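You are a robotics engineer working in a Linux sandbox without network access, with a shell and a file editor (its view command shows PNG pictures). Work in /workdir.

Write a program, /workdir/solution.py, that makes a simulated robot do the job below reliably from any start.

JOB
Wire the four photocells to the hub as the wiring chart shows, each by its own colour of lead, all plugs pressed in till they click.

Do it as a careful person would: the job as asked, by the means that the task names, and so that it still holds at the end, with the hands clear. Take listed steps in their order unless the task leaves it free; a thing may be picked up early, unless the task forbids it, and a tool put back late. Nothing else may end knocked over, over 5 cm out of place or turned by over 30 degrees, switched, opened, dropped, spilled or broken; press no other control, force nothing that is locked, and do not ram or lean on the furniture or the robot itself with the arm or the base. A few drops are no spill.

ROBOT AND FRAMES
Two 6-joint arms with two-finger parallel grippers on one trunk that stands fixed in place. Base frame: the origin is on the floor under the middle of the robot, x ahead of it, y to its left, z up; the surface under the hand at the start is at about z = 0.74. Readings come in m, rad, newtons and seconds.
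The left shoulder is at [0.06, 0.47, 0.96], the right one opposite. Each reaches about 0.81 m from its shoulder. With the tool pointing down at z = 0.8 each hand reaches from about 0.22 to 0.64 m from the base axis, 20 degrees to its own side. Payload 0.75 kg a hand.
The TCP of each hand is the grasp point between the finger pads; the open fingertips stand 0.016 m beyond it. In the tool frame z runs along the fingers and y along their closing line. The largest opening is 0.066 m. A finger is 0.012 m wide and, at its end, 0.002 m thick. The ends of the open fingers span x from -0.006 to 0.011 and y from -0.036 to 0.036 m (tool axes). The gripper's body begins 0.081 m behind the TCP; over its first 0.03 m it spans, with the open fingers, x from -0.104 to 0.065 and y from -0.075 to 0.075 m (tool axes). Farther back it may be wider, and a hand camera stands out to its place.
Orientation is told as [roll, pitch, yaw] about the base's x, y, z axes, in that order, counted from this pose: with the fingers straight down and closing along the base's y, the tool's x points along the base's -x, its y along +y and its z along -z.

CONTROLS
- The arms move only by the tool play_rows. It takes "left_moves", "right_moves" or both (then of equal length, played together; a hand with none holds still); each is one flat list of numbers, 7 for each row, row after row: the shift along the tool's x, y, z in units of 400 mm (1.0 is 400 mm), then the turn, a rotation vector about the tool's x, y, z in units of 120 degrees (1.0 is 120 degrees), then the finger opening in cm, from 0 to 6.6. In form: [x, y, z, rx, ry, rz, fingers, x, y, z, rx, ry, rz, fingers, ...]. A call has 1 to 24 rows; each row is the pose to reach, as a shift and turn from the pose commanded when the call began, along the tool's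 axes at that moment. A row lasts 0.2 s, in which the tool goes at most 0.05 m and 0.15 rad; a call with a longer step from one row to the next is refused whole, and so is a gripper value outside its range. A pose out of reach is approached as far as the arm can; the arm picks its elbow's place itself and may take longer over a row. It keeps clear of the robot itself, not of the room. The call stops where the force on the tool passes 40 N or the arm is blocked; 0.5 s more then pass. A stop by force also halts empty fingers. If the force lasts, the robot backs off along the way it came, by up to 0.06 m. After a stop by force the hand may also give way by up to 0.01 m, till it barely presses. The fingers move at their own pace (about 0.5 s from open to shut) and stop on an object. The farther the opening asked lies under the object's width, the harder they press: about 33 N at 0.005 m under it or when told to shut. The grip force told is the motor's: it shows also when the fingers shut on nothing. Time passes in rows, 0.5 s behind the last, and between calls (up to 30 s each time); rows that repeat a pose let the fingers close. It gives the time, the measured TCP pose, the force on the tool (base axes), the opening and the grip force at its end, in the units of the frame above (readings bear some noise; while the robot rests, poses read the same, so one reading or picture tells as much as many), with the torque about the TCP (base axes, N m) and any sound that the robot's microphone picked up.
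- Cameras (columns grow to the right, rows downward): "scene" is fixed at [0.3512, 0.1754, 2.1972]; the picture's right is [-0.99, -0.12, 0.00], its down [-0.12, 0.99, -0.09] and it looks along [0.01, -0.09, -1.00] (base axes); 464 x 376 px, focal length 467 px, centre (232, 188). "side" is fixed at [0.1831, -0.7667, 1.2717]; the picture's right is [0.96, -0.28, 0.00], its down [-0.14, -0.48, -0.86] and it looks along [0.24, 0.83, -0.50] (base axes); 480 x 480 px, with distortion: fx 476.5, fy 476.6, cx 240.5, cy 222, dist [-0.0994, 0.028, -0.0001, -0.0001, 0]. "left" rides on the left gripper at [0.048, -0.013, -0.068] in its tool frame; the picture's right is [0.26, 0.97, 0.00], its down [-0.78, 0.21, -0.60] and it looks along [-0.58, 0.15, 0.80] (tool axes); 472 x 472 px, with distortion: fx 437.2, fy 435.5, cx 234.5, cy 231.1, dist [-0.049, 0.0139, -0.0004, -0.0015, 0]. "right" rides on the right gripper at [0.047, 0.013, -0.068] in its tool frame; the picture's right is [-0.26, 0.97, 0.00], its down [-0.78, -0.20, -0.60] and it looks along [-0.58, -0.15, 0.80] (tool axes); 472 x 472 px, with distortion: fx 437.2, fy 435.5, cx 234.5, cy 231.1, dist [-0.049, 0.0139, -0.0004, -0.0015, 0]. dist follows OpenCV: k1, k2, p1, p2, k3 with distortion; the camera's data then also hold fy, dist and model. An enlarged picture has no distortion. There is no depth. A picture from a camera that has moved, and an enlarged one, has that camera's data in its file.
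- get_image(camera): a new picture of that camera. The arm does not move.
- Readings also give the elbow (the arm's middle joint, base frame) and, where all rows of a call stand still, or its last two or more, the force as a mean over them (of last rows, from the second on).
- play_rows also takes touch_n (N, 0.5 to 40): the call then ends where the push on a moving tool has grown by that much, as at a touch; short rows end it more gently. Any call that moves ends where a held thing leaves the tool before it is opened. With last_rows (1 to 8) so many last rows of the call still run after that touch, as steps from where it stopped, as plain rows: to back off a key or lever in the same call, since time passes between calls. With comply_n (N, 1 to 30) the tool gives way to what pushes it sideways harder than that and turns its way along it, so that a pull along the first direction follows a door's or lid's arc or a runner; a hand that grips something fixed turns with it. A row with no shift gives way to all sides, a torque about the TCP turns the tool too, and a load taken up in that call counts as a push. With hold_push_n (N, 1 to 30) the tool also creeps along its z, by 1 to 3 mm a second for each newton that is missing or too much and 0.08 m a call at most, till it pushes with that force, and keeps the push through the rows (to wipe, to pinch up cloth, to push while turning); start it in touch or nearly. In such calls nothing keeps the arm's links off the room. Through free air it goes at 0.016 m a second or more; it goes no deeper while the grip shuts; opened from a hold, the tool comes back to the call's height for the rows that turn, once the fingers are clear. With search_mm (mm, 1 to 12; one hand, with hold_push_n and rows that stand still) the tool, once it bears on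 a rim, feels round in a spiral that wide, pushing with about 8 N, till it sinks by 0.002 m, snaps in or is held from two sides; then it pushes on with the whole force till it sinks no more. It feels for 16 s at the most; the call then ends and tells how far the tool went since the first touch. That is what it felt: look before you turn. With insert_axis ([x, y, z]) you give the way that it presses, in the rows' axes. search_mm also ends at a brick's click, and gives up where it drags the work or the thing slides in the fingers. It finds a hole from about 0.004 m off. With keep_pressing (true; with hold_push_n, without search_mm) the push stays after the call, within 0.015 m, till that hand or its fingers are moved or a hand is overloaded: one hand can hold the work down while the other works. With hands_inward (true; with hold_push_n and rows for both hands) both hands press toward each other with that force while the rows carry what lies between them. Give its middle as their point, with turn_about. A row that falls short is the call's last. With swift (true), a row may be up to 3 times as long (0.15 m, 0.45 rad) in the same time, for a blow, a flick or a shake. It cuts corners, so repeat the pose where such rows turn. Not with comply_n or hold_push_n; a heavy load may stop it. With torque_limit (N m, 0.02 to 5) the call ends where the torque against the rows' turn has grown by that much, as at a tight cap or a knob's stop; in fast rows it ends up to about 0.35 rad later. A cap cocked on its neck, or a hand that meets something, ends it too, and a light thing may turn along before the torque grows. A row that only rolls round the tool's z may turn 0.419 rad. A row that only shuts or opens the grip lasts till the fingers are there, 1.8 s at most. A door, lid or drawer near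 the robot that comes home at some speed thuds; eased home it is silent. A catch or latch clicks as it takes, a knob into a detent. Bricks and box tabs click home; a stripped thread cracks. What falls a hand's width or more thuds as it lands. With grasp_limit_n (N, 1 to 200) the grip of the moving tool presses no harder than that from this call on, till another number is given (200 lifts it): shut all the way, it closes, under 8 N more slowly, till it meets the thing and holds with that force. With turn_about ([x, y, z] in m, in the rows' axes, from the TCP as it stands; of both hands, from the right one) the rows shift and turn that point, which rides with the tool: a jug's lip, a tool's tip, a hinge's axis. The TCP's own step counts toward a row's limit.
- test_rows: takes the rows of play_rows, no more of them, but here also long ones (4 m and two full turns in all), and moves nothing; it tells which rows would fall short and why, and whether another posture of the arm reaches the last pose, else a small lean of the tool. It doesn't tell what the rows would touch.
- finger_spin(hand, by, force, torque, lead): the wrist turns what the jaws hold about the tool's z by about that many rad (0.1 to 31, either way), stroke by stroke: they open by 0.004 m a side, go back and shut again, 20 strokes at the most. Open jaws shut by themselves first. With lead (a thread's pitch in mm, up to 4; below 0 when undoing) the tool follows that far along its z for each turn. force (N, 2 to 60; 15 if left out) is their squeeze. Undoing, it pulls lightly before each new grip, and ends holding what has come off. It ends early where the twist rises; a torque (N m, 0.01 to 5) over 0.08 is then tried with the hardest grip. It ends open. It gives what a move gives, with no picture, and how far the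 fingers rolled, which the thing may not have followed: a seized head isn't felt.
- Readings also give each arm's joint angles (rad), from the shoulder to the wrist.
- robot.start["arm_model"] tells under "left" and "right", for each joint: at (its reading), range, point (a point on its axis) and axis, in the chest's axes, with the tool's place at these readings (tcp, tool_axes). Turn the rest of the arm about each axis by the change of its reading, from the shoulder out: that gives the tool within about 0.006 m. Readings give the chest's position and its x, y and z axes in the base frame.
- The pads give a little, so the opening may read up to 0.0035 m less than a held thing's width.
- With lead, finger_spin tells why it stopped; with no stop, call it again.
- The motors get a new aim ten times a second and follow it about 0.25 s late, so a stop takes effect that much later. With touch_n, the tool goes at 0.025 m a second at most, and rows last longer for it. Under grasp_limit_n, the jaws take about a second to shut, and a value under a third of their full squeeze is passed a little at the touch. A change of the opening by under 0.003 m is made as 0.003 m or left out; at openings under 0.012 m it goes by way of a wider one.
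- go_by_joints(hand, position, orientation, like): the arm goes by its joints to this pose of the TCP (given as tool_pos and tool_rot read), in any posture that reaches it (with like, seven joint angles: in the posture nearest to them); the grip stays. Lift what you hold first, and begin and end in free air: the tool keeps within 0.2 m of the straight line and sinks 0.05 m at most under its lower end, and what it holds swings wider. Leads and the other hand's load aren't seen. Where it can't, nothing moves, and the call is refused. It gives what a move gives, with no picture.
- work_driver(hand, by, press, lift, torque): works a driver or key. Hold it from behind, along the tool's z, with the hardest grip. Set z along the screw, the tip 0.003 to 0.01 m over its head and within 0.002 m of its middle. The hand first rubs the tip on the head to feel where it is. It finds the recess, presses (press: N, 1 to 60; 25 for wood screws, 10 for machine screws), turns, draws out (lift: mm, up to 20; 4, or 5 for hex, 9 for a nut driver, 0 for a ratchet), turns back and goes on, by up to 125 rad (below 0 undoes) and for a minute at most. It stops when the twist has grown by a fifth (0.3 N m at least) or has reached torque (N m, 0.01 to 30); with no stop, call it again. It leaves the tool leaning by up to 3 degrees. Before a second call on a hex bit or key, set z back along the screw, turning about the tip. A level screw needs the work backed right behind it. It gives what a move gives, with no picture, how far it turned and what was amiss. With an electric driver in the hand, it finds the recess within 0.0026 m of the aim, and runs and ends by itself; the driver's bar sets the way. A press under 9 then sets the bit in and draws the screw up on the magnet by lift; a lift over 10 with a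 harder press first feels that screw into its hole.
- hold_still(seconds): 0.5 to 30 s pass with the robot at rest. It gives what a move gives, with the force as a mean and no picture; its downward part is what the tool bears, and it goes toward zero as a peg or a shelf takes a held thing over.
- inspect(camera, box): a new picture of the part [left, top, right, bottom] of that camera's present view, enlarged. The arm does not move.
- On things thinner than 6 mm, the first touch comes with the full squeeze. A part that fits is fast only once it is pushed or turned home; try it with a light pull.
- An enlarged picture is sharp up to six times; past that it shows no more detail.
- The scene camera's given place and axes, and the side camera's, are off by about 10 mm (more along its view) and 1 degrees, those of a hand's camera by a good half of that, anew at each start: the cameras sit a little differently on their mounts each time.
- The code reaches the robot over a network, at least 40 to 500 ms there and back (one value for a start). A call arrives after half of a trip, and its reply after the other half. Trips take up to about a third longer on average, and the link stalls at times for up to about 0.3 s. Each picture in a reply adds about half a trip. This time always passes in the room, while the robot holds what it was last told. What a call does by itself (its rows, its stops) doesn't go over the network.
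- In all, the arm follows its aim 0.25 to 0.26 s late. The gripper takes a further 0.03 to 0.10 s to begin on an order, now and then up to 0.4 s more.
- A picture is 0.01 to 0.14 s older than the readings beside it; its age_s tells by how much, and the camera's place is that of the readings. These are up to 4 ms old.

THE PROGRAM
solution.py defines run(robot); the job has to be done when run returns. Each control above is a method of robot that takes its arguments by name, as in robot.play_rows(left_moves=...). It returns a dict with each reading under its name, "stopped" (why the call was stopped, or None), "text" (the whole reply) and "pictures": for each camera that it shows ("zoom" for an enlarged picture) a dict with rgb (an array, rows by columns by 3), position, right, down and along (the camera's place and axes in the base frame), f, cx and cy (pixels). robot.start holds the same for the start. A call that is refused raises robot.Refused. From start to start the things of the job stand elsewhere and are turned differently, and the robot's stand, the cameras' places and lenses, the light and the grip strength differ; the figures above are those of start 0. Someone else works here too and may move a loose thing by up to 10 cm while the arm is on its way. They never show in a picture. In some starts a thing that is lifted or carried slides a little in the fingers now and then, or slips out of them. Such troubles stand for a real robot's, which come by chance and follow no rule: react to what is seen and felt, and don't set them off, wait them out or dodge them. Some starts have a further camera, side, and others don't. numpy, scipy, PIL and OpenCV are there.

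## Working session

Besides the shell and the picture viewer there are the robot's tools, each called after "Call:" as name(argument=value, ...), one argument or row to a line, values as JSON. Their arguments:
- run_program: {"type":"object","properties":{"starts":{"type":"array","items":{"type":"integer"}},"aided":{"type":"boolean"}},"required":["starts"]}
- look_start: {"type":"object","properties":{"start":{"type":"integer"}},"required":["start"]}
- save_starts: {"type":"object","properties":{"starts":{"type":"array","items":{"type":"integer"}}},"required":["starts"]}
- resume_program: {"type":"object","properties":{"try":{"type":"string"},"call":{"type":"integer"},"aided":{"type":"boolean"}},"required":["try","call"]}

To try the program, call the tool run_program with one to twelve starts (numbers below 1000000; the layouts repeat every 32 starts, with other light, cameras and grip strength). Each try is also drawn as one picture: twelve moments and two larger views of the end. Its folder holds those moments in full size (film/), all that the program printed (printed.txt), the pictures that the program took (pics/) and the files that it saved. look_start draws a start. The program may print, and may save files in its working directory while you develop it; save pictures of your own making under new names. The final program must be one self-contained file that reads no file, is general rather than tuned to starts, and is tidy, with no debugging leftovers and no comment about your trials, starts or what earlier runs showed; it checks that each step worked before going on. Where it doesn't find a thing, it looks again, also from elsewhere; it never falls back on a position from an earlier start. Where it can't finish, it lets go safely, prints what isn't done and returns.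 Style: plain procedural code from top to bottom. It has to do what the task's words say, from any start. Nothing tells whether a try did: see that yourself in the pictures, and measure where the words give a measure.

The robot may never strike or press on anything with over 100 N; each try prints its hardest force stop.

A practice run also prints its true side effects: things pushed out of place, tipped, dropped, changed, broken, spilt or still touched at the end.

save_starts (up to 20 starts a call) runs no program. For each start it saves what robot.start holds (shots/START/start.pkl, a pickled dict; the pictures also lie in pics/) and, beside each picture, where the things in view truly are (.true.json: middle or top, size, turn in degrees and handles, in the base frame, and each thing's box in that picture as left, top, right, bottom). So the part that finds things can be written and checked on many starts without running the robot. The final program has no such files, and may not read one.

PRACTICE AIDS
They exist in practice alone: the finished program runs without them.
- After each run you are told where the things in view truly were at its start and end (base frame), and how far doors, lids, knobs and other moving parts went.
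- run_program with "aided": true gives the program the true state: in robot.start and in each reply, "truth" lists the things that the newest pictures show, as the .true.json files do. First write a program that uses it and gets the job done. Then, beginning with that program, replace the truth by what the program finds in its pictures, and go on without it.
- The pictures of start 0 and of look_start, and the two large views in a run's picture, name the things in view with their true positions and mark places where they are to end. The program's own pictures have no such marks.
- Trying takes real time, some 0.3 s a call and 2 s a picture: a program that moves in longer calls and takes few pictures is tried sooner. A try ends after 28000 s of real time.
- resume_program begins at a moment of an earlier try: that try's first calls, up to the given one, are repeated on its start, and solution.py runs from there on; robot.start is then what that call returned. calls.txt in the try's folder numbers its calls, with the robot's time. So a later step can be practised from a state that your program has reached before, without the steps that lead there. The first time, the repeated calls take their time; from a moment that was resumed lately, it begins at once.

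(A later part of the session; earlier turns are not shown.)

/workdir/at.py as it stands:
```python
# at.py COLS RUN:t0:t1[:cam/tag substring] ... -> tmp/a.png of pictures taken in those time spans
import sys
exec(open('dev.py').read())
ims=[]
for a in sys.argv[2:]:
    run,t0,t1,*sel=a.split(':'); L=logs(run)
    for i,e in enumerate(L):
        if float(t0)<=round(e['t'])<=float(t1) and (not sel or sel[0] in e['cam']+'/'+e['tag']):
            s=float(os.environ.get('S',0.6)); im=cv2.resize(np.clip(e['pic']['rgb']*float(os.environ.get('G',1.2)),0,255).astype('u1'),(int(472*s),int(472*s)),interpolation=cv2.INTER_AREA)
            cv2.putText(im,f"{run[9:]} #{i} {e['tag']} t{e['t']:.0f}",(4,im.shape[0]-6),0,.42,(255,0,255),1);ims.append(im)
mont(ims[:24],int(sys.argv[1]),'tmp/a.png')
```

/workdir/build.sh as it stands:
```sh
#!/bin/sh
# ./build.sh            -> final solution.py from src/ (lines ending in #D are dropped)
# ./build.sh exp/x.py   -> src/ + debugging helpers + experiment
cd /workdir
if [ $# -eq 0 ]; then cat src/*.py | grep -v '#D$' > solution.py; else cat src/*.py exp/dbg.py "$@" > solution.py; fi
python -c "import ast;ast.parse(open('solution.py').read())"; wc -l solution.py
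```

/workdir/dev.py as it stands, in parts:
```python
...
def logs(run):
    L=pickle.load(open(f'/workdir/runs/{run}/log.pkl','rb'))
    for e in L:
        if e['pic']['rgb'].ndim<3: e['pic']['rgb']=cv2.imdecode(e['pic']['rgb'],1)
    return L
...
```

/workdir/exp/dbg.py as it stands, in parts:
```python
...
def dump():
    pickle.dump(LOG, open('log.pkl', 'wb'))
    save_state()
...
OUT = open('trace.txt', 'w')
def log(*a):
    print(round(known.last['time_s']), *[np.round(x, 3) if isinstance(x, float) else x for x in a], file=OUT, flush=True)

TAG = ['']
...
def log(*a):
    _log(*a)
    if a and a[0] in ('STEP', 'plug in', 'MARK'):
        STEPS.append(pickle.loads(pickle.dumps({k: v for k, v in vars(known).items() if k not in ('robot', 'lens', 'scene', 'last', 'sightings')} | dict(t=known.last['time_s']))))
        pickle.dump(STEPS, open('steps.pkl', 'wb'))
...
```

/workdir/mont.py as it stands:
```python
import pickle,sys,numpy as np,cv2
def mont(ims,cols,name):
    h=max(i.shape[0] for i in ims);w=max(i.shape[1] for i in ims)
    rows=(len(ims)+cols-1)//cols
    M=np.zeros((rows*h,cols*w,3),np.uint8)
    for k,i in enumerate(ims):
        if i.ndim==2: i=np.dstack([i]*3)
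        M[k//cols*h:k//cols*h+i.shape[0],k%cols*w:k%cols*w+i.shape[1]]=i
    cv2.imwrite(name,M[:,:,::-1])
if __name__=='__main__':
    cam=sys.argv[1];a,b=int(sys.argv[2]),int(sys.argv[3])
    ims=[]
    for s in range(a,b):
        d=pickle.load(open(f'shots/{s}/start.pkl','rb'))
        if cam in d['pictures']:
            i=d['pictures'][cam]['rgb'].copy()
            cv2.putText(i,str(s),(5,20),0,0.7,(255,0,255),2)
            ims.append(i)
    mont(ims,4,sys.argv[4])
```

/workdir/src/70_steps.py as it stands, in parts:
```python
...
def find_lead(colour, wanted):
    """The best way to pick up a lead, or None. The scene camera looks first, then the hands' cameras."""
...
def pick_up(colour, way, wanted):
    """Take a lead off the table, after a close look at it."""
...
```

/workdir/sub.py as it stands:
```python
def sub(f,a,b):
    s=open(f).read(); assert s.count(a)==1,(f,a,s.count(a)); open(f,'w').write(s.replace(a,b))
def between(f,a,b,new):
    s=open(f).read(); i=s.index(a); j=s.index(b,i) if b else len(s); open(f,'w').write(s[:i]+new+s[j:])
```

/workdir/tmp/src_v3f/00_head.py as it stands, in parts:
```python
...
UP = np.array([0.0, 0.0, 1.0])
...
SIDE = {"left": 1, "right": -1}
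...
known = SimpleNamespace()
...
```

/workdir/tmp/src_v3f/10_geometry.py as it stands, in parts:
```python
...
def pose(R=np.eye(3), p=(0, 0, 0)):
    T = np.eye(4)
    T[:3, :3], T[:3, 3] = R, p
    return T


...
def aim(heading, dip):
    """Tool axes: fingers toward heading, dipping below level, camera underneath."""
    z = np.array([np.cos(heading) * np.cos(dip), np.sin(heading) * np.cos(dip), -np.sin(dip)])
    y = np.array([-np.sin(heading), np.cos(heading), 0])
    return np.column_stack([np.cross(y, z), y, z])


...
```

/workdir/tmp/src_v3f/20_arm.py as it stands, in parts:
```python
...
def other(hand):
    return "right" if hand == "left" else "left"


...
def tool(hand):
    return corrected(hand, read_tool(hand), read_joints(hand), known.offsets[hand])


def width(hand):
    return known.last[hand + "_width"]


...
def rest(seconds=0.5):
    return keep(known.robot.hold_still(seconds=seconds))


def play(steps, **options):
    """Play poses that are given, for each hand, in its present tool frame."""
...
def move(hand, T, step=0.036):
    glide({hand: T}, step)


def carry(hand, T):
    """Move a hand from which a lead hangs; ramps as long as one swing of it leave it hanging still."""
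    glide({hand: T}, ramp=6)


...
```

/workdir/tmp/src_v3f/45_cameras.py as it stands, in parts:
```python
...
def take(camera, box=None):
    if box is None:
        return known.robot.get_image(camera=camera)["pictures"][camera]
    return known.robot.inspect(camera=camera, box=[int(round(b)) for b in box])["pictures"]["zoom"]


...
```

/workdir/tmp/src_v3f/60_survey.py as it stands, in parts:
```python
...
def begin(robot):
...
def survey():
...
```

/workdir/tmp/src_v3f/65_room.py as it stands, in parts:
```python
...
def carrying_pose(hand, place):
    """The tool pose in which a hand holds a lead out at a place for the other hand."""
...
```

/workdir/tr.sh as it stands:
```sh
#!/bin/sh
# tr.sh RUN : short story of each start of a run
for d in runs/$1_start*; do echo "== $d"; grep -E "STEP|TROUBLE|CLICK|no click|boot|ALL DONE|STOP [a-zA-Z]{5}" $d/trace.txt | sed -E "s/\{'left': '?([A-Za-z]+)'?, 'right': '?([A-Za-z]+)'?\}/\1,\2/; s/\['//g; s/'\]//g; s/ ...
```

View /workdir/tmp/a.png

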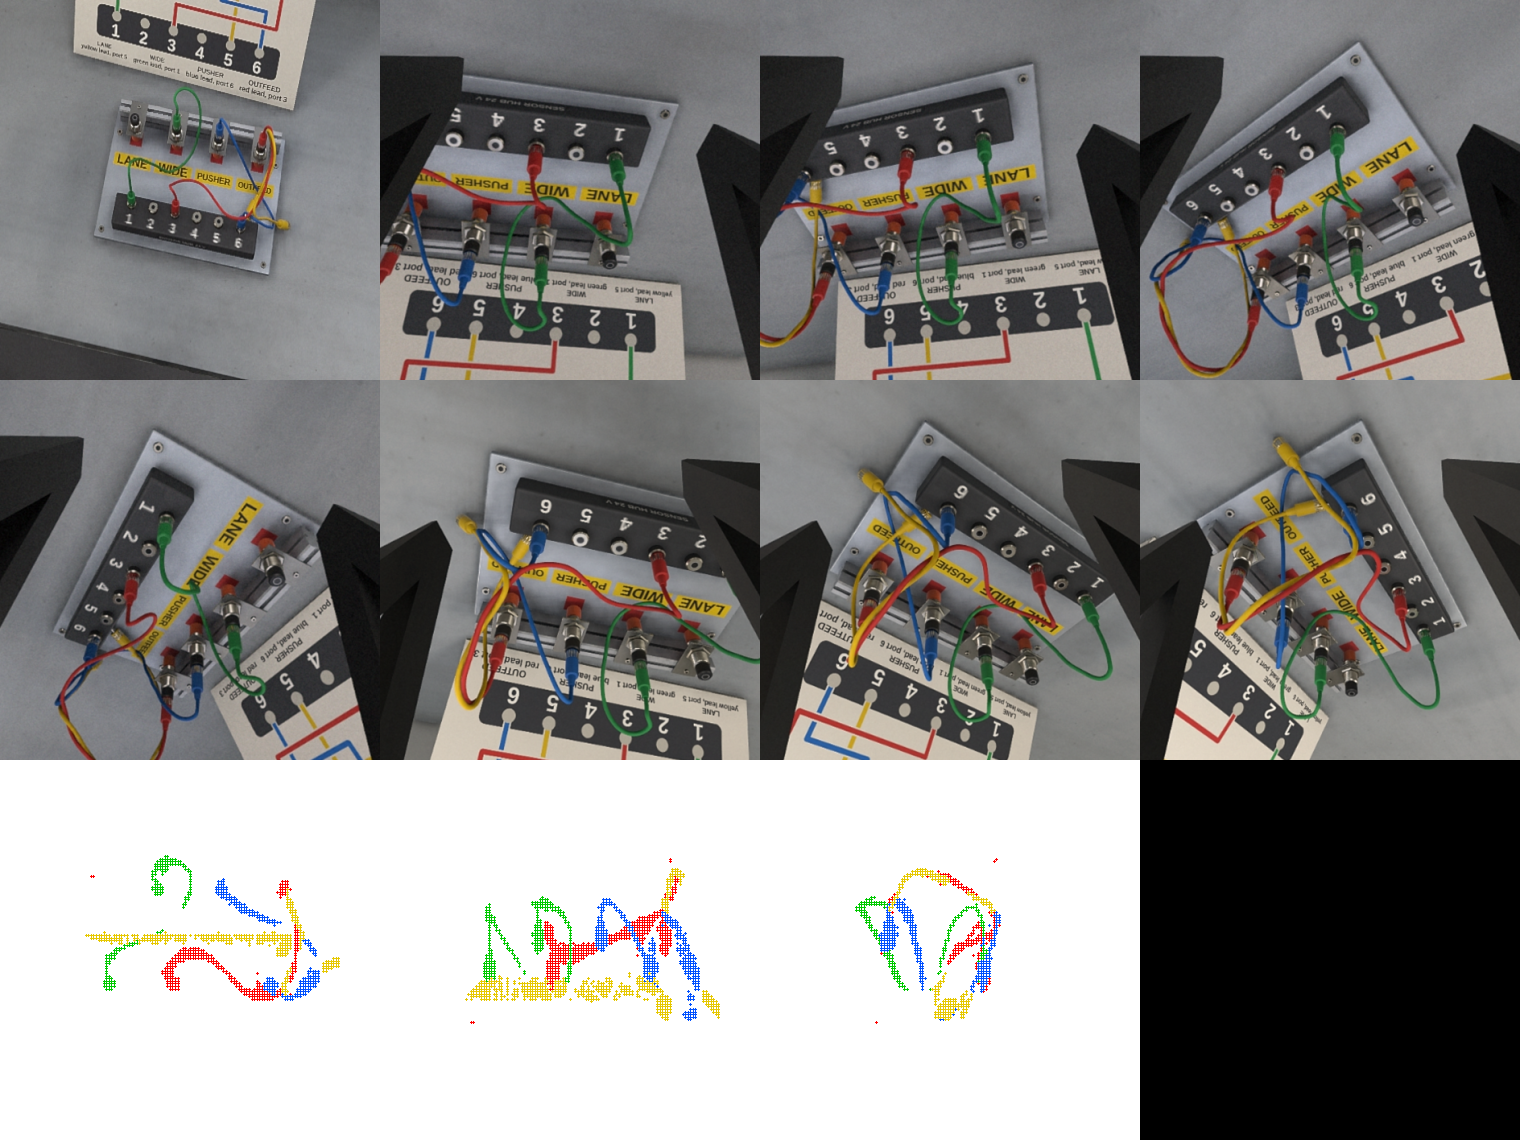

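```bash
cd /workdir && rm runs/042_start94/state0.pkl; grep -E "^[0-9]+ (49[6-9]|50[0-9]|51[0-7])\." runs/041_start94/calls.txt | tr '\n' ';'; awk '$1>=478 && $1<=520' runs/041_start94/trace.txt | cut -c1-140; echo; awk '$1>=380 && $1<=512' runs/041_start70/trace.txt | grep -v hanging | cut -c1-140
```

```text
311 496.7 s play_rows;312 496.8 s get_image;313 498.5 s play_rows;314 504.4 s play_rows;315 505.4 s play_rows;316 509.5 s play_rows;317 512.4 s play_rows;318 513.6 s hold_still;319 513.7 s get_image;320 515.4 s hold_still;321 515.5 s get_image;322 517.4 s hold_still;323 517.5 s get_image;478 STEP red ['right', 'left'] {'left': None, 'right': None} ['OUTFEED', 'port 3']
478 pick right neck [ 0.3351 -0.1935  0.7425] [-0.816  0.578 -0.   ] 2.0
489 pick right neck [ 0.3342 -0.1926  0.7425] [-0.8092  0.5875 -0.    ] 2.0
493 pick error [-0.0004  0.0003  0.0005] [0.4, -0.4, 2.1]
494 pick error [-0.0008  0.0001  0.0002] [-6.7, -6.5, 8.0]
495 grip right neck 1.4 33.0
498 grip right neck 1.6 32.6
498 STEP red ['right', 'left'] {'left': None, 'right': 'neck'} ['OUTFEED', 'port 3']
514 grip right neck 1.6 33.2
514 hanging [ 0.3083 -0.0241  0.9521] [-0.0363 -0.0871 -0.9955] 1.0 1.0
515 grip right neck 1.6 33.2
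515 hanging [ 0.3014 -0.0034  0.9524] [-0.0313 -0.0508 -0.9982] 1.0 1.0
517 grip right neck 1.6 32.8
517 hanging [0.2998 0.0031 0.9525] [-0.0157 -0.034  -0.9993] 1.0 1.0
520 grip right neck 1.6 32.9
520 hanging [0.2962 0.007  0.9537] [-0.0179 -0.0347 -0.9992] 1.0 1.0

386 grip left cord 1.7 33.1
388 grip left cord 1.7 33.0
392 grip left cord 1.7 33.1
394 grip left cord 1.7 33.4
397 grip left cord 1.7 33.0
399 grip left cord 1.7 32.8
399 drop cord [-0.085  -0.0697  0.3915]
402 gap 0.196
403 grip right plug 11.6 32.9
403 STEP blue ['left', 'right'] {'left': 'cord', 'right': 'plug'} ['PUSHER', 'port 6']
409 HEARD None STOP stopped in row 1 (right hand): the held thing left the tool; the commanded pose is now the measured one
409 TROUBLE stopped in row 1 (right hand): the held thing left the tool; the commanded pose is now the measured one
410 grip left cord 1.7 32.8
410 grip right plug 0.0 22.2
418 STEP blue ['left', 'right'] {'left': 'cord', 'right': None} ['PUSHER', 'port 6']
430 grip left cord 1.7 32.8
432 grip left cord 1.7 33.1
436 grip left cord 1.7 33.3
438 grip left cord 1.7 32.8
441 grip left cord 1.7 32.7
443 grip left cord 1.7 32.6
443 drop cord [-0.067  -0.055   0.3867]
445 gap 0.191
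446 grip right plug 11.6 33.6
446 STEP blue ['left', 'right'] {'left': 'cord', 'right': 'plug'} ['PUSHER', 'port 6']
452 HEARD None STOP stopped in row 1 (right hand): the held thing left the tool; the commanded pose is now the measured one
452 TROUBLE stopped in row 1 (right hand): the held thing left the tool; the commanded pose is now the measured one
454 grip left cord 1.7 32.8
454 grip right plug 0.0 25.8
462 grip left cord 1.7 33.0
462 grip right None 65.9 0.1
466 lay [0.3    0.4    0.7463] [-1.  0.  0.]
485 STEP blue ['left', 'right'] {'left': None, 'right': None} ['PUSHER', 'port 6']
485 pick left plug [0.512  0.2218 0.7463] [1. 0. 0.] 2.312
496 pick left plug [0.4421 0.2135 0.7463] [1. 0. 0.] 0.42
503 pick error [ 0.0013 -0.0024  0.0034] [-5.0, 2.4, 8.7]
504 pick error [ 0.0016 -0.0026  0.0026] [-8.6, 5.0, 14.1]
510 grip left plug 3.4 10.0
510 TROUBLE the left hand holds the cord instead of the plug
511 grip left cord 3.4 10.3
511 grip right None 65.9 0.1
511 STEP blue ['left', 'right'] {'left': 'cord', 'right': None} ['PUSHER', 'port 6']
```

```bash
cd /workdir && awk '$1>=330 && $1<=386' runs/041_start70/trace.txt | grep -v "grip " | cut -c1-140; awk '$1>=511 && $1<=720' runs/041_start70/trace.txt | grep -vE "grip |hanging|press|tip err" | cut -c1-140; PYTHONPATH=$PYTHONPATH:. S=0.55 python at.py 6 041_start70:345:375:left 041_start70:399:410 041_start70:443:453 041_start70:485:512
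```

```text
338 pick left cord [0.443  0.21   0.7425] [-0.4324 -0.9017 -0.    ] 0.803
343 pick error [-0.0009 -0.0002  0.0003] [-5.8, 3.2, 2.6]
344 pick error [-0.0004 -0.0006  0.    ] [-9.1, 5.9, 5.8]
353 STEP blue ['left', 'right'] {'left': 'cord', 'right': None} ['PUSHER', 'port 6']
386 hanging [0.3731 0.0854 0.8952] [-0.0321  0.0338 -0.9989] 0.8976068 1.0
511 STEP blue ['left', 'right'] {'left': 'cord', 'right': None} ['PUSHER', 'port 6']
572 drop cord [ 0.0175 -0.019   0.3366]
576 gap 0.166
577 STEP blue ['left', 'right'] {'left': 'cord', 'right': 'plug'} ['PUSHER', 'port 6']
589 STEP blue ['left', 'right'] {'left': None, 'right': 'plug'} ['PUSHER', 'port 6']
649 caged 0.0
655 comb 0.229 -0.328 0.0 [0.5, -0.4, 3.8] [7.3, 8.5, 3.5]
656 comb 0.241 -0.205 0.0 [1.1, -0.7, 2.6] [6.5, 8.1, 3.8]
658 comb 0.254 -0.213 0.0 [1.1, -0.5, 4.3] [6.6, 6.7, 2.5]
659 comb 0.265 -0.239 0.0 [0.8, -0.7, 4.0] [6.8, 6.7, 3.9]
661 comb 0.278 -0.398 0.0 [0.9, 0.2, 3.7] [5.8, 7.2, 3.0]
662 comb 0.291 -0.394 0.0 [0.6, -0.8, 3.5] [5.6, 6.2, 3.6]
663 comb 0.302 -0.379 0.0 [1.7, -0.3, 3.3] [5.7, 5.2, 2.5]
665 comb 0.314 -0.489 0.0 [1.8, -0.7, 4.4] [5.5, 4.9, 2.4]
666 comb 0.325 -0.476 0.0 [2.0, -0.3, 3.6] [4.8, 4.7, 1.5]
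667 comb 0.337 -0.273 0.0 [1.2, 0.3, 3.3] [4.3, 3.9, 2.0]
669 comb 0.349 -0.361 0.0 [1.6, -0.3, 2.5] [5.3, 3.8, 2.4]
670 comb 0.361 -0.353 0.0 [2.2, -0.8, 3.4] [3.9, 3.2, 1.6]
671 comb 0.373 -0.448 0.0 [0.9, -1.5, 3.8] [3.9, 3.9, 1.1]
673 comb 0.385 -0.44 0.0 [1.4, -1.7, 3.4] [4.0, 3.6, 1.6]
674 comb 0.398 -0.743 0.0 [1.3, 0.4, 4.0] [3.8, 3.2, 1.4]
676 comb 0.409 -0.839 0.0 [2.2, -1.0, 3.6] [3.4, 3.1, 1.0]
677 comb 0.422 -0.831 0.0 [1.5, 0.0, 3.7] [3.2, 3.5, 0.7]
678 comb 0.429 -0.618 0.0 [1.3, 0.4, 7.7] [3.7, 2.3, 0.0]
680 comb 0.435 2.19 0.0 [0.3, -0.1, 10.1] [1.1, 0.9, -4.0]
682 comb 0.458 1.472 0.0 [0.9, -1.2, 2.5] [0.8, 0.9, -1.9]
718 drop plug [-0.0441  0.0145  0.3661]
```

View /workdir/tmp/a.png

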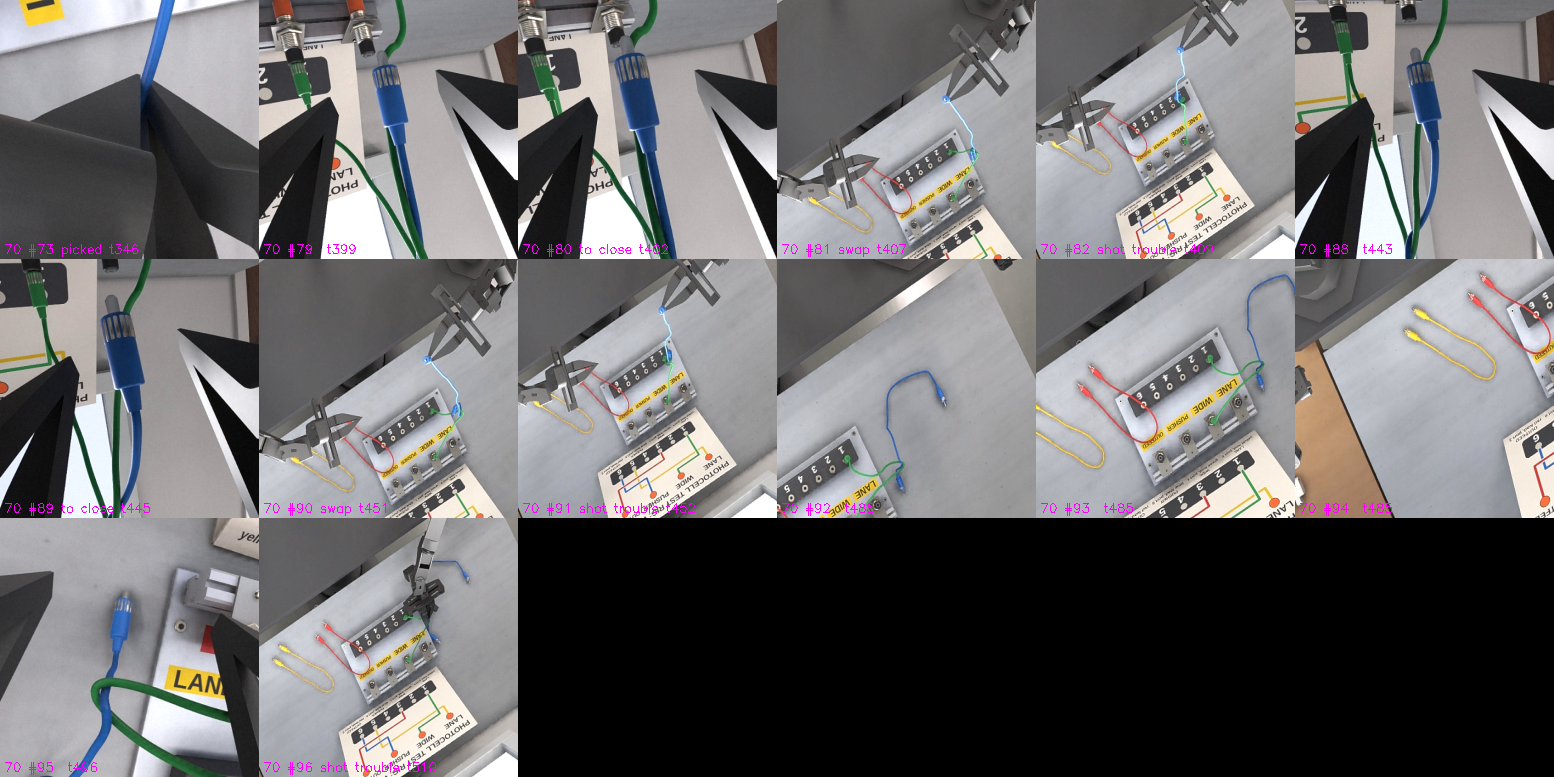

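```bash
cd /workdir && W=60 ./tr.sh 041 | grep -A1 start70 | cut -c1-520; PYTHONPATH=$PYTHONPATH:. python - <<'EOF'
exec(open('dev.py').read())
L=logs('041_start70'); print([(i,round(e['t']),e['cam'][0]) for i,e in enumerate(L) if 90<e['t']<340])
EOF
PYTHONPATH=$PYTHONPATH:. S=0.55 python at.py 6 041_start70:112:165 041_start70:320:340
```

```text
== runs/041_start70
87 green left+right -,- WIDE+port 1|135 green left+right neck,- WIDE+port 1|167 green left+right neck,plug WIDE+port 1|196 CLICK WIDE [0. 0.] 0|206 green left+right neck,- port 1|261 green left+right neck,plug port 1|295 CLICK port 1 [0. 0.] 0|318 blue left+right -,- PUSHER+port 6|353 blue left+right cord,- PUSHER+port 6|403 blue left+right cord,plug PUSHER+port 6|409 HEARD - STOP stopped in row 1 (right hand): the held thi|409 TROUBLE stopped in row 1 (right hand): the held thing le|418 blue left+right cord,- PUSH
[(30, 124, 'l'), (31, 133, 'l'), (32, 150, 'r'), (33, 152, 'r'), (34, 154, 'r'), (35, 157, 'r'), (36, 159, 'r'), (37, 162, 'r'), (38, 164, 'r'), (39, 166, 'r'), (40, 167, 'r'), (41, 175, 'r'), (42, 180, 'r'), (43, 216, 'r'), (44, 218, 'r'), (45, 223, 'r'), (46, 225, 'r'), (47, 226, 'r'), (48, 228, 'r'), (49, 232, 'r'), (50, 234, 'r'), (51, 237, 'r'), (52, 239, 'r'), (53, 241, 'r'), (54, 243, 'r'), (55, 245, 'r'), (56, 247, 'r'), (57, 249, 'r'), (58, 251, 'r'), (59, 254, 'r'), (60, 256, 'r'), (61, 259, 'r'), (62, 261, 'r'), (63, 276, 'r'), (64, 279, 'r'), (65, 318, 's'), (66, 318, 's'), (67, 318, 's'), (68, 318, 's'), (69, 318, 's'), (70, 318, 's'), (71, 318, 's'), (72, 338, 'l')]
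```

View /workdir/tmp/a.png

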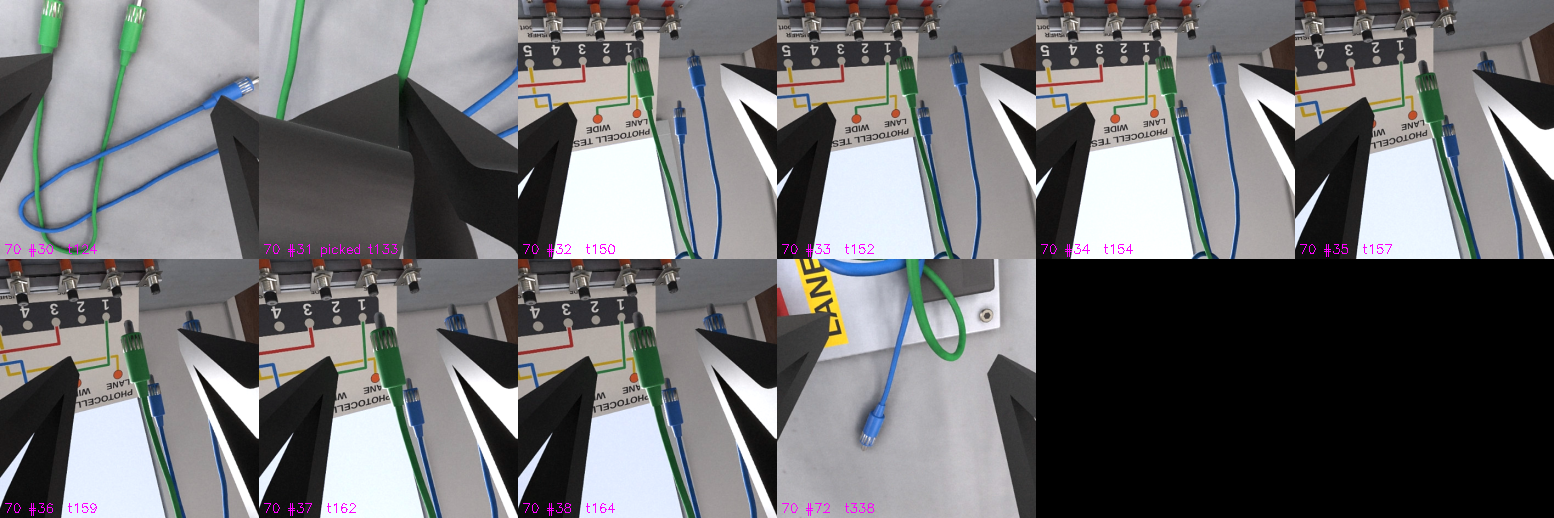

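```bash
cd /workdir && cat > exp/e21.py <<'EOF'
def shake(hand, shifts):
    R = tool(hand)[:3, :3]
    play({hand: [pose(p=R.T @ s) for s in shifts] + [pose()]}, swift=True)
def rider(hand, c2, tag):
    rest(2)
    TAG[0] = tag; take(other(hand)); TAG[0] = ''
    r = known.robot.get_image(camera='scene')
    z = [round(t['centre'][2], 2) for t in r['truth'] if t['name'].startswith(c2)]
    log("RIDER", tag, z, 1e3 * width(hand))
    return max(z + [0]) > 0.8
def run(robot):
    begin(robot); known.troubles = 0
    try:
        r = known.robot.get_image(camera='scene')
        mid = {t['name'].split()[0]: np.array(t['centre']) for t in robot.start['truth'] if t['name'].endswith('lead')}
        survey()
        pair = ("green", "blue") if np.linalg.norm(mid['green'] - mid['blue']) < np.linalg.norm(mid['red'] - mid['yellow']) else ("red", "yellow")
        hand = "left" if pair[0] == "green" else "right"
        colour, c2 = pair
        wanted = {(hand, "neck"): 0.4, (hand, "plug"): 0}
        pick_up(colour, find_lead(colour, wanted), wanted)
        place = np.array([0.36, 0.33 * SIDE[hand], 1.34])
        carry(hand, carrying_pose(hand, np.array([0.33, tool(hand)[1, 3], 1.34])))
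        carry(hand, carrying_pose(hand, place))
        move(other(hand), pose(aim(np.pi / 2 * SIDE[hand] * 0.85, 0.63), [0.3, -0.1 * SIDE[hand], 1.05]))
        on = rider(hand, c2, "lifted")
        X = np.array([1.0, 0, 0]); Y = np.array([0, 1.0, 0])
        modes = [("jerk", [0.1 * UP * (k % 2 == 0) for k in range(22)]),
                 ("fast", [0.04 * X * (-1) ** k for k in range(22)]),
                 ("jerk2", [0.14 * UP * (k % 4 < 2) for k in range(22)]),
                 ("slow", [0.05 * X * (-1) ** (k // 2) for k in range(22)]),
                 ("whirl", [0.05 * (X * np.cos(k * np.pi / 2) + Y * np.sin(k * np.pi / 2)) for k in range(22)])]
        for name, shifts in modes:
            if on:
                shake(hand, shifts)
                on = rider(hand, c2, name)
    except Exception as e:
        import traceback; traceback.print_exc(file=OUT); print('CRASH', repr(e))
    dump()
EOF
./build.sh exp/e21.py; python -c "
import json;print(json.load(open('/workdir/shots/30/pics/000_scene.true.json')))" | cut -c1-500
```

```text
2082 solution.py
{'time_s': 0.0, 'things': [{'name': 'yellow lead', 'centre': [0.393, -0.207, 0.745], 'corners': [[0.294, -0.245, 0.746], [0.322, -0.285, 0.746], [0.475, -0.17, 0.742], [0.454, -0.145, 0.745]], 'top_z': 0.747, 'box': [329, 215, 378, 253]}, {'name': 'yellow plug', 'centre': [0.275, -0.257, 0.746], 'size': [0.013, 0.013, 0.05], 'yaw': -57.0, 'tilt': 90, 'foot_top_z': [0.739, 0.754], 'box': [363, 252, 377, 268]}, {'name': 'yellow plug', 'centre': [0.303, -0.297, 0.746], 'size': [0.013, 0.013, 0.05],
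```

```bash
cd /workdir && python - <<'EOF'
from sub import *
sub('exp/e21.py','''        r = known.robot.get_image(camera='scene')
        mid = {t['name'].split()[0]: np.array(t['centre']) for t in robot.start['truth'] if t['name'].endswith('lead')}
        survey()
''','''        survey()
        r = known.robot.get_image(camera='scene')
        mid = {t['name'].split()[0]: np.array(t['centre']) for t in r['truth'] if t['name'].endswith('lead')}
''')
EOF
./build.sh exp/e21.py
```

```text
2082 solution.py
```

Call:
run_program(
  starts=[94,70,6,30,38,62,31,11],
  aided=true,
)

```text
start 94: the program ran to its end; ended at 126 s after 85 calls; force stops 0; side effects: red cell lead is still touched; picture: runs/043_start94/film.png
truly, at the start (base frame, m): yellow lead middle [0.393, -0.207, 0.745]; yellow plug middle [0.275, -0.257, 0.746], turned -57.0 degrees; yellow plug middle [0.303, -0.297, 0.746], turned -58.0 degrees; green lead middle [0.539, 0.35, 0.743]; green plug middle [0.412, 0.33, 0.746], turned -70.0 degrees; green plug middle [0.428, 0.285, 0.746], turned -70.0 degrees; blue lead middle [0.408, 0.496, 0.743]; blue plug middle [0.28, 0.494, 0.746], turned -78.0 degrees; blue plug middle [0.29, 0.447, 0.746], turned -78.0 degrees; red lead middle [0.405, -0.207, 0.745]; red plug middle [0.312, -0.109, 0.746], turned -129.0 degrees; red plug middle [0.291, -0.165, 0.747], turned -129.0 degrees; wiring chart middle [0.719, 0.123, 0.873], turned -93.0 degrees
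truly, at the end (base frame, m): yellow lead middle [0.344, -0.381, 0.748]; yellow plug middle [0.421, -0.254, 0.747], turned -50.0 degrees; yellow plug middle [0.33, -0.32, 0.748], turned 86.0 degrees; green lead middle [0.539, 0.35, 0.743]; green plug middle [0.412, 0.33, 0.746], turned -70.0 degrees; green plug middle [0.428, 0.285, 0.746], turned -70.0 degrees; blue lead middle [0.408, 0.496, 0.743]; blue plug middle [0.28, 0.494, 0.746], turned -78.0 degrees; blue plug middle [0.29, 0.447, 0.746], turned -78.0 degrees; red lead middle [0.374, -0.316, 1.309]; red plug middle [0.369, -0.307, 1.084], turned 143.0 degrees; red plug middle [0.362, -0.327, 1.42], turned -1.0 degrees

start 70: the program ran to its end; ended at 101 s after 72 calls; force stops 0; side effects: green cell lead is still touched; picture: runs/043_start70/film.png
truly, at the start (base frame, m): yellow lead middle [0.372, -0.266, 0.743]; yellow plug middle [0.254, -0.317, 0.746], turned -56.0 degrees; yellow plug middle [0.281, -0.356, 0.746], turned -56.0 degrees; green lead middle [0.425, 0.288, 0.745]; green plug middle [0.294, 0.274, 0.746], turned -75.0 degrees; green plug middle [0.318, 0.224, 0.746], turned -75.0 degrees; blue lead middle [0.41, 0.321, 0.744]; blue plug middle [0.312, 0.406, 0.746], turned -121.0 degrees; blue plug middle [0.294, 0.366, 0.746], turned -123.0 degrees; red lead middle [0.396, -0.109, 0.761]; red plug middle [0.278, -0.14, 0.746], turned -67.0 degrees; red plug middle [0.297, -0.184, 0.746], turned -67.0 degrees; wiring chart middle [0.679, -0.053, 0.873], turned -91.0 degrees
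truly, at the end (base frame, m): yellow lead middle [0.372, -0.266, 0.743]; yellow plug middle [0.254, -0.317, 0.746], turned -56.0 degrees; yellow plug middle [0.281, -0.356, 0.746], turned -56.0 degrees; green lead middle [0.381, 0.295, 1.191]; green plug middle [0.387, 0.3, 0.969], turned 80.0 degrees; green plug middle [0.367, 0.312, 1.273], turned 176.0 degrees; blue lead middle [0.384, 0.226, 0.755]; blue plug middle [0.335, 0.338, 0.747], turned 15.0 degrees; blue plug middle [0.301, 0.319, 0.747], turned 47.0 degrees; red lead middle [0.396, -0.109, 0.761]; red plug middle [0.278, -0.14, 0.746], turned -67.0 degrees; red plug middle [0.297, -0.184, 0.746], turned -67.0 degrees; wiring chart middle [0.679, -0.053, 0.873], turned -91.0 degrees

start 6: the program ran to its end; ended at 102 s after 72 calls; force stops 0; side effects: green cell lead is still touched; picture: runs/043_start6/film.png
truly, at the start (base frame, m): yellow lead middle [0.372, -0.266, 0.743]; yellow plug middle [0.254, -0.317, 0.746], turned -56.0 degrees; yellow plug middle [0.281, -0.356, 0.746], turned -56.0 degrees; green lead middle [0.425, 0.288, 0.745]; green plug middle [0.294, 0.274, 0.746], turned -75.0 degrees; green plug middle [0.318, 0.224, 0.746], turned -75.0 degrees; blue lead middle [0.41, 0.321, 0.744]; blue plug middle [0.312, 0.406, 0.746], turned -121.0 degrees; blue plug middle [0.294, 0.366, 0.746], turned -123.0 degrees; red lead middle [0.396, -0.109, 0.761]; red plug middle [0.278, -0.14, 0.746], turned -67.0 degrees; red plug middle [0.297, -0.184, 0.746], turned -67.0 degrees
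truly, at the end (base frame, m): yellow lead middle [0.372, -0.266, 0.743]; yellow plug middle [0.254, -0.317, 0.746], turned -56.0 degrees; yellow plug middle [0.281, -0.356, 0.746], turned -56.0 degrees; green lead middle [0.373, 0.292, 1.191]; green plug middle [0.379, 0.294, 0.968], turned 65.0 degrees; green plug middle [0.365, 0.311, 1.273], turned 164.0 degrees; blue lead middle [0.387, 0.231, 0.748]; blue plug middle [0.334, 0.34, 0.747], turned 19.0 degrees; blue plug middle [0.299, 0.32, 0.747], turned 49.0 degrees; red lead middle [0.396, -0.109, 0.761]; red plug middle [0.278, -0.14, 0.746], turned -67.0 degrees; red plug middle [0.297, -0.184, 0.746], turned -67.0 degrees; wiring chart middle [0.679, -0.053, 0.873], turned -91.0 degrees

start 30: the program ran to its end; ended at 108 s after 74 calls; force stops 0; side effects: red cell lead is still touched; picture: runs/043_start30/film.png
truly, at the start (base frame, m): yellow lead middle [0.393, -0.207, 0.745]; yellow plug middle [0.275, -0.257, 0.746], turned -57.0 degrees; yellow plug middle [0.303, -0.297, 0.746], turned -58.0 degrees; green lead middle [0.539, 0.35, 0.743]; green plug middle [0.412, 0.33, 0.746], turned -70.0 degrees; green plug middle [0.428, 0.285, 0.746], turned -70.0 degrees; blue lead middle [0.408, 0.496, 0.743]; blue plug middle [0.28, 0.494, 0.746], turned -78.0 degrees; blue plug middle [0.29, 0.447, 0.746], turned -78.0 degrees; red lead middle [0.405, -0.207, 0.745]; red plug middle [0.312, -0.109, 0.746], turned -129.0 degrees; red plug middle [0.291, -0.165, 0.747], turned -129.0 degrees; wiring chart middle [0.719, 0.123, 0.873], turned -93.0 degrees
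truly, at the end (base frame, m): yellow lead middle [0.283, -0.217, 0.744]; yellow plug middle [0.38, -0.145, 0.747], turned 131.0 degrees; yellow plug middle [0.396, -0.157, 0.747], turned 117.0 degrees; green lead middle [0.539, 0.35, 0.743]; green plug middle [0.412, 0.33, 0.746], turned -70.0 degrees; green plug middle [0.428, 0.285, 0.746], turned -70.0 degrees; blue lead middle [0.408, 0.496, 0.743]; blue plug middle [0.28, 0.494, 0.746], turned -78.0 degrees; blue plug middle [0.29, 0.447, 0.746], turned -78.0 degrees; red lead middle [0.368, -0.297, 1.191]; red plug middle [0.365, -0.315, 1.271], turned -19.0 degrees; red plug middle [0.38, -0.296, 0.972], turned 147.0 degrees

start 38: the program ran to its end; ended at 96 s after 71 calls; force stops 0; side effects: green cell lead is still touched; picture: runs/043_start38/film.png
truly, at the start (base frame, m): yellow lead middle [0.372, -0.266, 0.743]; yellow plug middle [0.254, -0.317, 0.746], turned -56.0 degrees; yellow plug middle [0.281, -0.356, 0.746], turned -56.0 degrees; green lead middle [0.425, 0.288, 0.745]; green plug middle [0.294, 0.274, 0.746], turned -75.0 degrees; green plug middle [0.318, 0.224, 0.746], turned -75.0 degrees; blue lead middle [0.41, 0.321, 0.744]; blue plug middle [0.312, 0.406, 0.746], turned -121.0 degrees; blue plug middle [0.294, 0.366, 0.746], turned -123.0 degrees; red lead middle [0.396, -0.109, 0.761]; red plug middle [0.278, -0.14, 0.746], turned -67.0 degrees; red plug middle [0.297, -0.184, 0.746], turned -67.0 degrees
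truly, at the end (base frame, m): yellow lead middle [0.372, -0.266, 0.743]; yellow plug middle [0.254, -0.317, 0.746], turned -56.0 degrees; yellow plug middle [0.281, -0.356, 0.746], turned -56.0 degrees; green lead middle [0.378, 0.293, 1.188]; green plug middle [0.385, 0.297, 0.966], turned 71.0 degrees; green plug middle [0.366, 0.311, 1.27], turned 167.0 degrees; blue lead middle [0.387, 0.23, 0.748]; blue plug middle [0.334, 0.339, 0.747], turned 18.0 degrees; blue plug middle [0.299, 0.319, 0.747], turned 49.0 degrees; red lead middle [0.396, -0.109, 0.761]; red plug middle [0.278, -0.14, 0.746], turned -67.0 degrees; red plug middle [0.297, -0.184, 0.746], turned -67.0 degrees; wiring chart middle [0.679, -0.053, 0.873], turned -91.0 degrees

start 62: the program ran to its end; ended at 99 s after 73 calls; force stops 0; side effects: red cell lead is still touched; picture: runs/043_start62/film.png
truly, at the start (base frame, m): yellow lead middle [0.393, -0.207, 0.745]; yellow plug middle [0.275, -0.257, 0.746], turned -57.0 degrees; yellow plug middle [0.303, -0.297, 0.746], turned -58.0 degrees; green lead middle [0.539, 0.35, 0.743]; green plug middle [0.412, 0.33, 0.746], turned -70.0 degrees; green plug middle [0.428, 0.285, 0.746], turned -70.0 degrees; blue lead middle [0.408, 0.496, 0.743]; blue plug middle [0.28, 0.494, 0.746], turned -78.0 degrees; blue plug middle [0.29, 0.447, 0.746], turned -78.0 degrees; red lead middle [0.405, -0.207, 0.745]; red plug middle [0.312, -0.109, 0.746], turned -129.0 degrees; red plug middle [0.291, -0.165, 0.747], turned -129.0 degrees
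truly, at the end (base frame, m): yellow lead middle [0.292, -0.218, 0.744]; yellow plug middle [0.386, -0.142, 0.747], turned 132.0 degrees; yellow plug middle [0.402, -0.156, 0.747], turned 117.0 degrees; green lead middle [0.539, 0.35, 0.743]; green plug middle [0.412, 0.33, 0.746], turned -70.0 degrees; green plug middle [0.428, 0.285, 0.746], turned -70.0 degrees; blue lead middle [0.408, 0.496, 0.743]; blue plug middle [0.28, 0.494, 0.746], turned -78.0 degrees; blue plug middle [0.29, 0.447, 0.746], turned -78.0 degrees; red lead middle [0.367, -0.299, 1.196]; red plug middle [0.365, -0.319, 1.276], turned -9.0 degrees; red plug middle [0.378, -0.296, 0.977], turned 147.0 degrees

start 31: the program ran to its end; ended at 95 s after 71 calls; force stops 0; side effects: red cell lead is still touched; picture: runs/043_start31/film.png
truly, at the start (base frame, m): yellow lead middle [0.435, -0.306, 0.745]; yellow plug middle [0.315, -0.354, 0.747], turned -62.0 degrees; yellow plug middle [0.342, -0.395, 0.746], turned -55.0 degrees; green lead middle [0.455, 0.265, 0.743]; green plug middle [0.33, 0.237, 0.746], turned -67.0 degrees; green plug middle [0.348, 0.193, 0.746], turned -67.0 degrees; blue lead middle [0.51, 0.37, 0.743]; blue plug middle [0.387, 0.408, 0.746], turned -96.0 degrees; blue plug middle [0.382, 0.36, 0.746], turned -96.0 degrees; red lead middle [0.379, -0.287, 0.744]; red plug middle [0.269, -0.228, 0.746], turned -113.0 degrees; red plug middle [0.251, -0.269, 0.746], turned -109.0 degrees; wiring chart middle [0.632, -0.051, 0.873], turned -90.0 degrees
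truly, at the end (base frame, m): yellow lead middle [0.372, -0.262, 0.744]; yellow plug middle [0.287, -0.342, 0.747], turned 123.0 degrees; yellow plug middle [0.313, -0.376, 0.747], turned 157.0 degrees; green lead middle [0.455, 0.265, 0.743]; green plug middle [0.33, 0.237, 0.746], turned -67.0 degrees; green plug middle [0.348, 0.193, 0.746], turned -67.0 degrees; blue lead middle [0.51, 0.37, 0.743]; blue plug middle [0.387, 0.408, 0.746], turned -96.0 degrees; blue plug middle [0.382, 0.36, 0.746], turned -96.0 degrees; red lead middle [0.375, -0.293, 1.194]; red plug middle [0.361, -0.318, 1.279], turned 25.0 degrees; red plug middle [0.379, -0.299, 0.974], turned 94.0 degrees; wiring chart middle [0.632, -0.051, 0.873], turned -90.0 degrees

start 11: the program ran to its end; ended at 99 s after 71 calls; force stops 0; side effects: red cell lead is still touched; picture: runs/043_start11/film.png
truly, at the start (base frame, m): yellow lead middle [0.401, -0.28, 0.744]; yellow plug middle [0.277, -0.324, 0.746], turned -60.0 degrees; yellow plug middle [0.308, -0.36, 0.746], turned -63.0 degrees; green lead middle [0.449, 0.364, 0.743]; green plug middle [0.324, 0.336, 0.746], turned -67.0 degrees; green plug middle [0.343, 0.292, 0.746], turned -67.0 degrees; blue lead middle [0.451, 0.473, 0.743]; blue plug middle [0.324, 0.478, 0.746], turned -82.0 degrees; blue plug middle [0.33, 0.431, 0.746], turned -82.0 degrees; red lead middle [0.398, -0.221, 0.745]; red plug middle [0.294, -0.163, 0.746], turned -103.0 degrees; red plug middle [0.27, -0.19, 0.746], turned -109.0 degrees; wiring chart middle [0.65, 0.128, 0.873], turned -96.0 degrees
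truly, at the end (base frame, m): yellow lead middle [0.324, -0.207, 0.745]; yellow plug middle [0.271, -0.323, 0.747], turned -18.0 degrees; yellow plug middle [0.296, -0.329, 0.747], turned -20.0 degrees; green lead middle [0.449, 0.364, 0.743]; green plug middle [0.324, 0.336, 0.746], turned -67.0 degrees; green plug middle [0.343, 0.292, 0.746], turned -67.0 degrees; blue lead middle [0.451, 0.473, 0.743]; blue plug middle [0.324, 0.478, 0.746], turned -82.0 degrees; blue plug middle [0.33, 0.431, 0.746], turned -82.0 degrees; red lead middle [0.379, -0.295, 1.196]; red plug middle [0.363, -0.314, 1.273], turned 9.0 degrees; red plug middle [0.383, -0.3, 0.978], turned 91.0 degrees; wiring chart middle [0.65, 0.128, 0.873], turned -96.0 degrees
```

```bash
cd /workdir; for d in runs/043_start*; do echo -n "$d: "; grep -E "RIDER|HEARD" $d/trace.txt | cut -c1-80 | tr '\n' '|'; echo; done; PYTHONPATH=$PYTHONPATH:. S=0.55 python at.py 6 043_start94:98:130:left 043_start70:92:130:right 043_start6:92:130:right 043_start30:95:130:left 043_start62:90:130:left
```

```text
runs/043_start11: 98 RIDER lifted [0.74, 0.75, 0.75] 2.2|
runs/043_start30: 107 RIDER lifted [0.74, 0.75, 0.75] 2.8|
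runs/043_start31: 95 RIDER lifted [0.74, 0.75, 0.75] 2.2|
runs/043_start38: 96 RIDER lifted [0.75, 0.75, 0.75] 2.4|
runs/043_start6: 102 RIDER lifted [0.75, 0.75, 0.75] 1.9|
runs/043_start62: 98 RIDER lifted [0.74, 0.75, 0.75] 2.1|
runs/043_start70: 100 RIDER lifted [0.76, 0.75, 0.75] 2.5|
runs/043_start94: 99 RIDER lifted [1.02, 0.83, 1.0] 1.6|112 RIDER jerk [1.01, 0.83, 0.98] 1.6|120 RIDER fast [1.01, 0.82, 0.97] 1.6|123 HEARD thud STOP None|125 RIDER jerk2 [0.75, 0.75, 0.75] 1.6|
```

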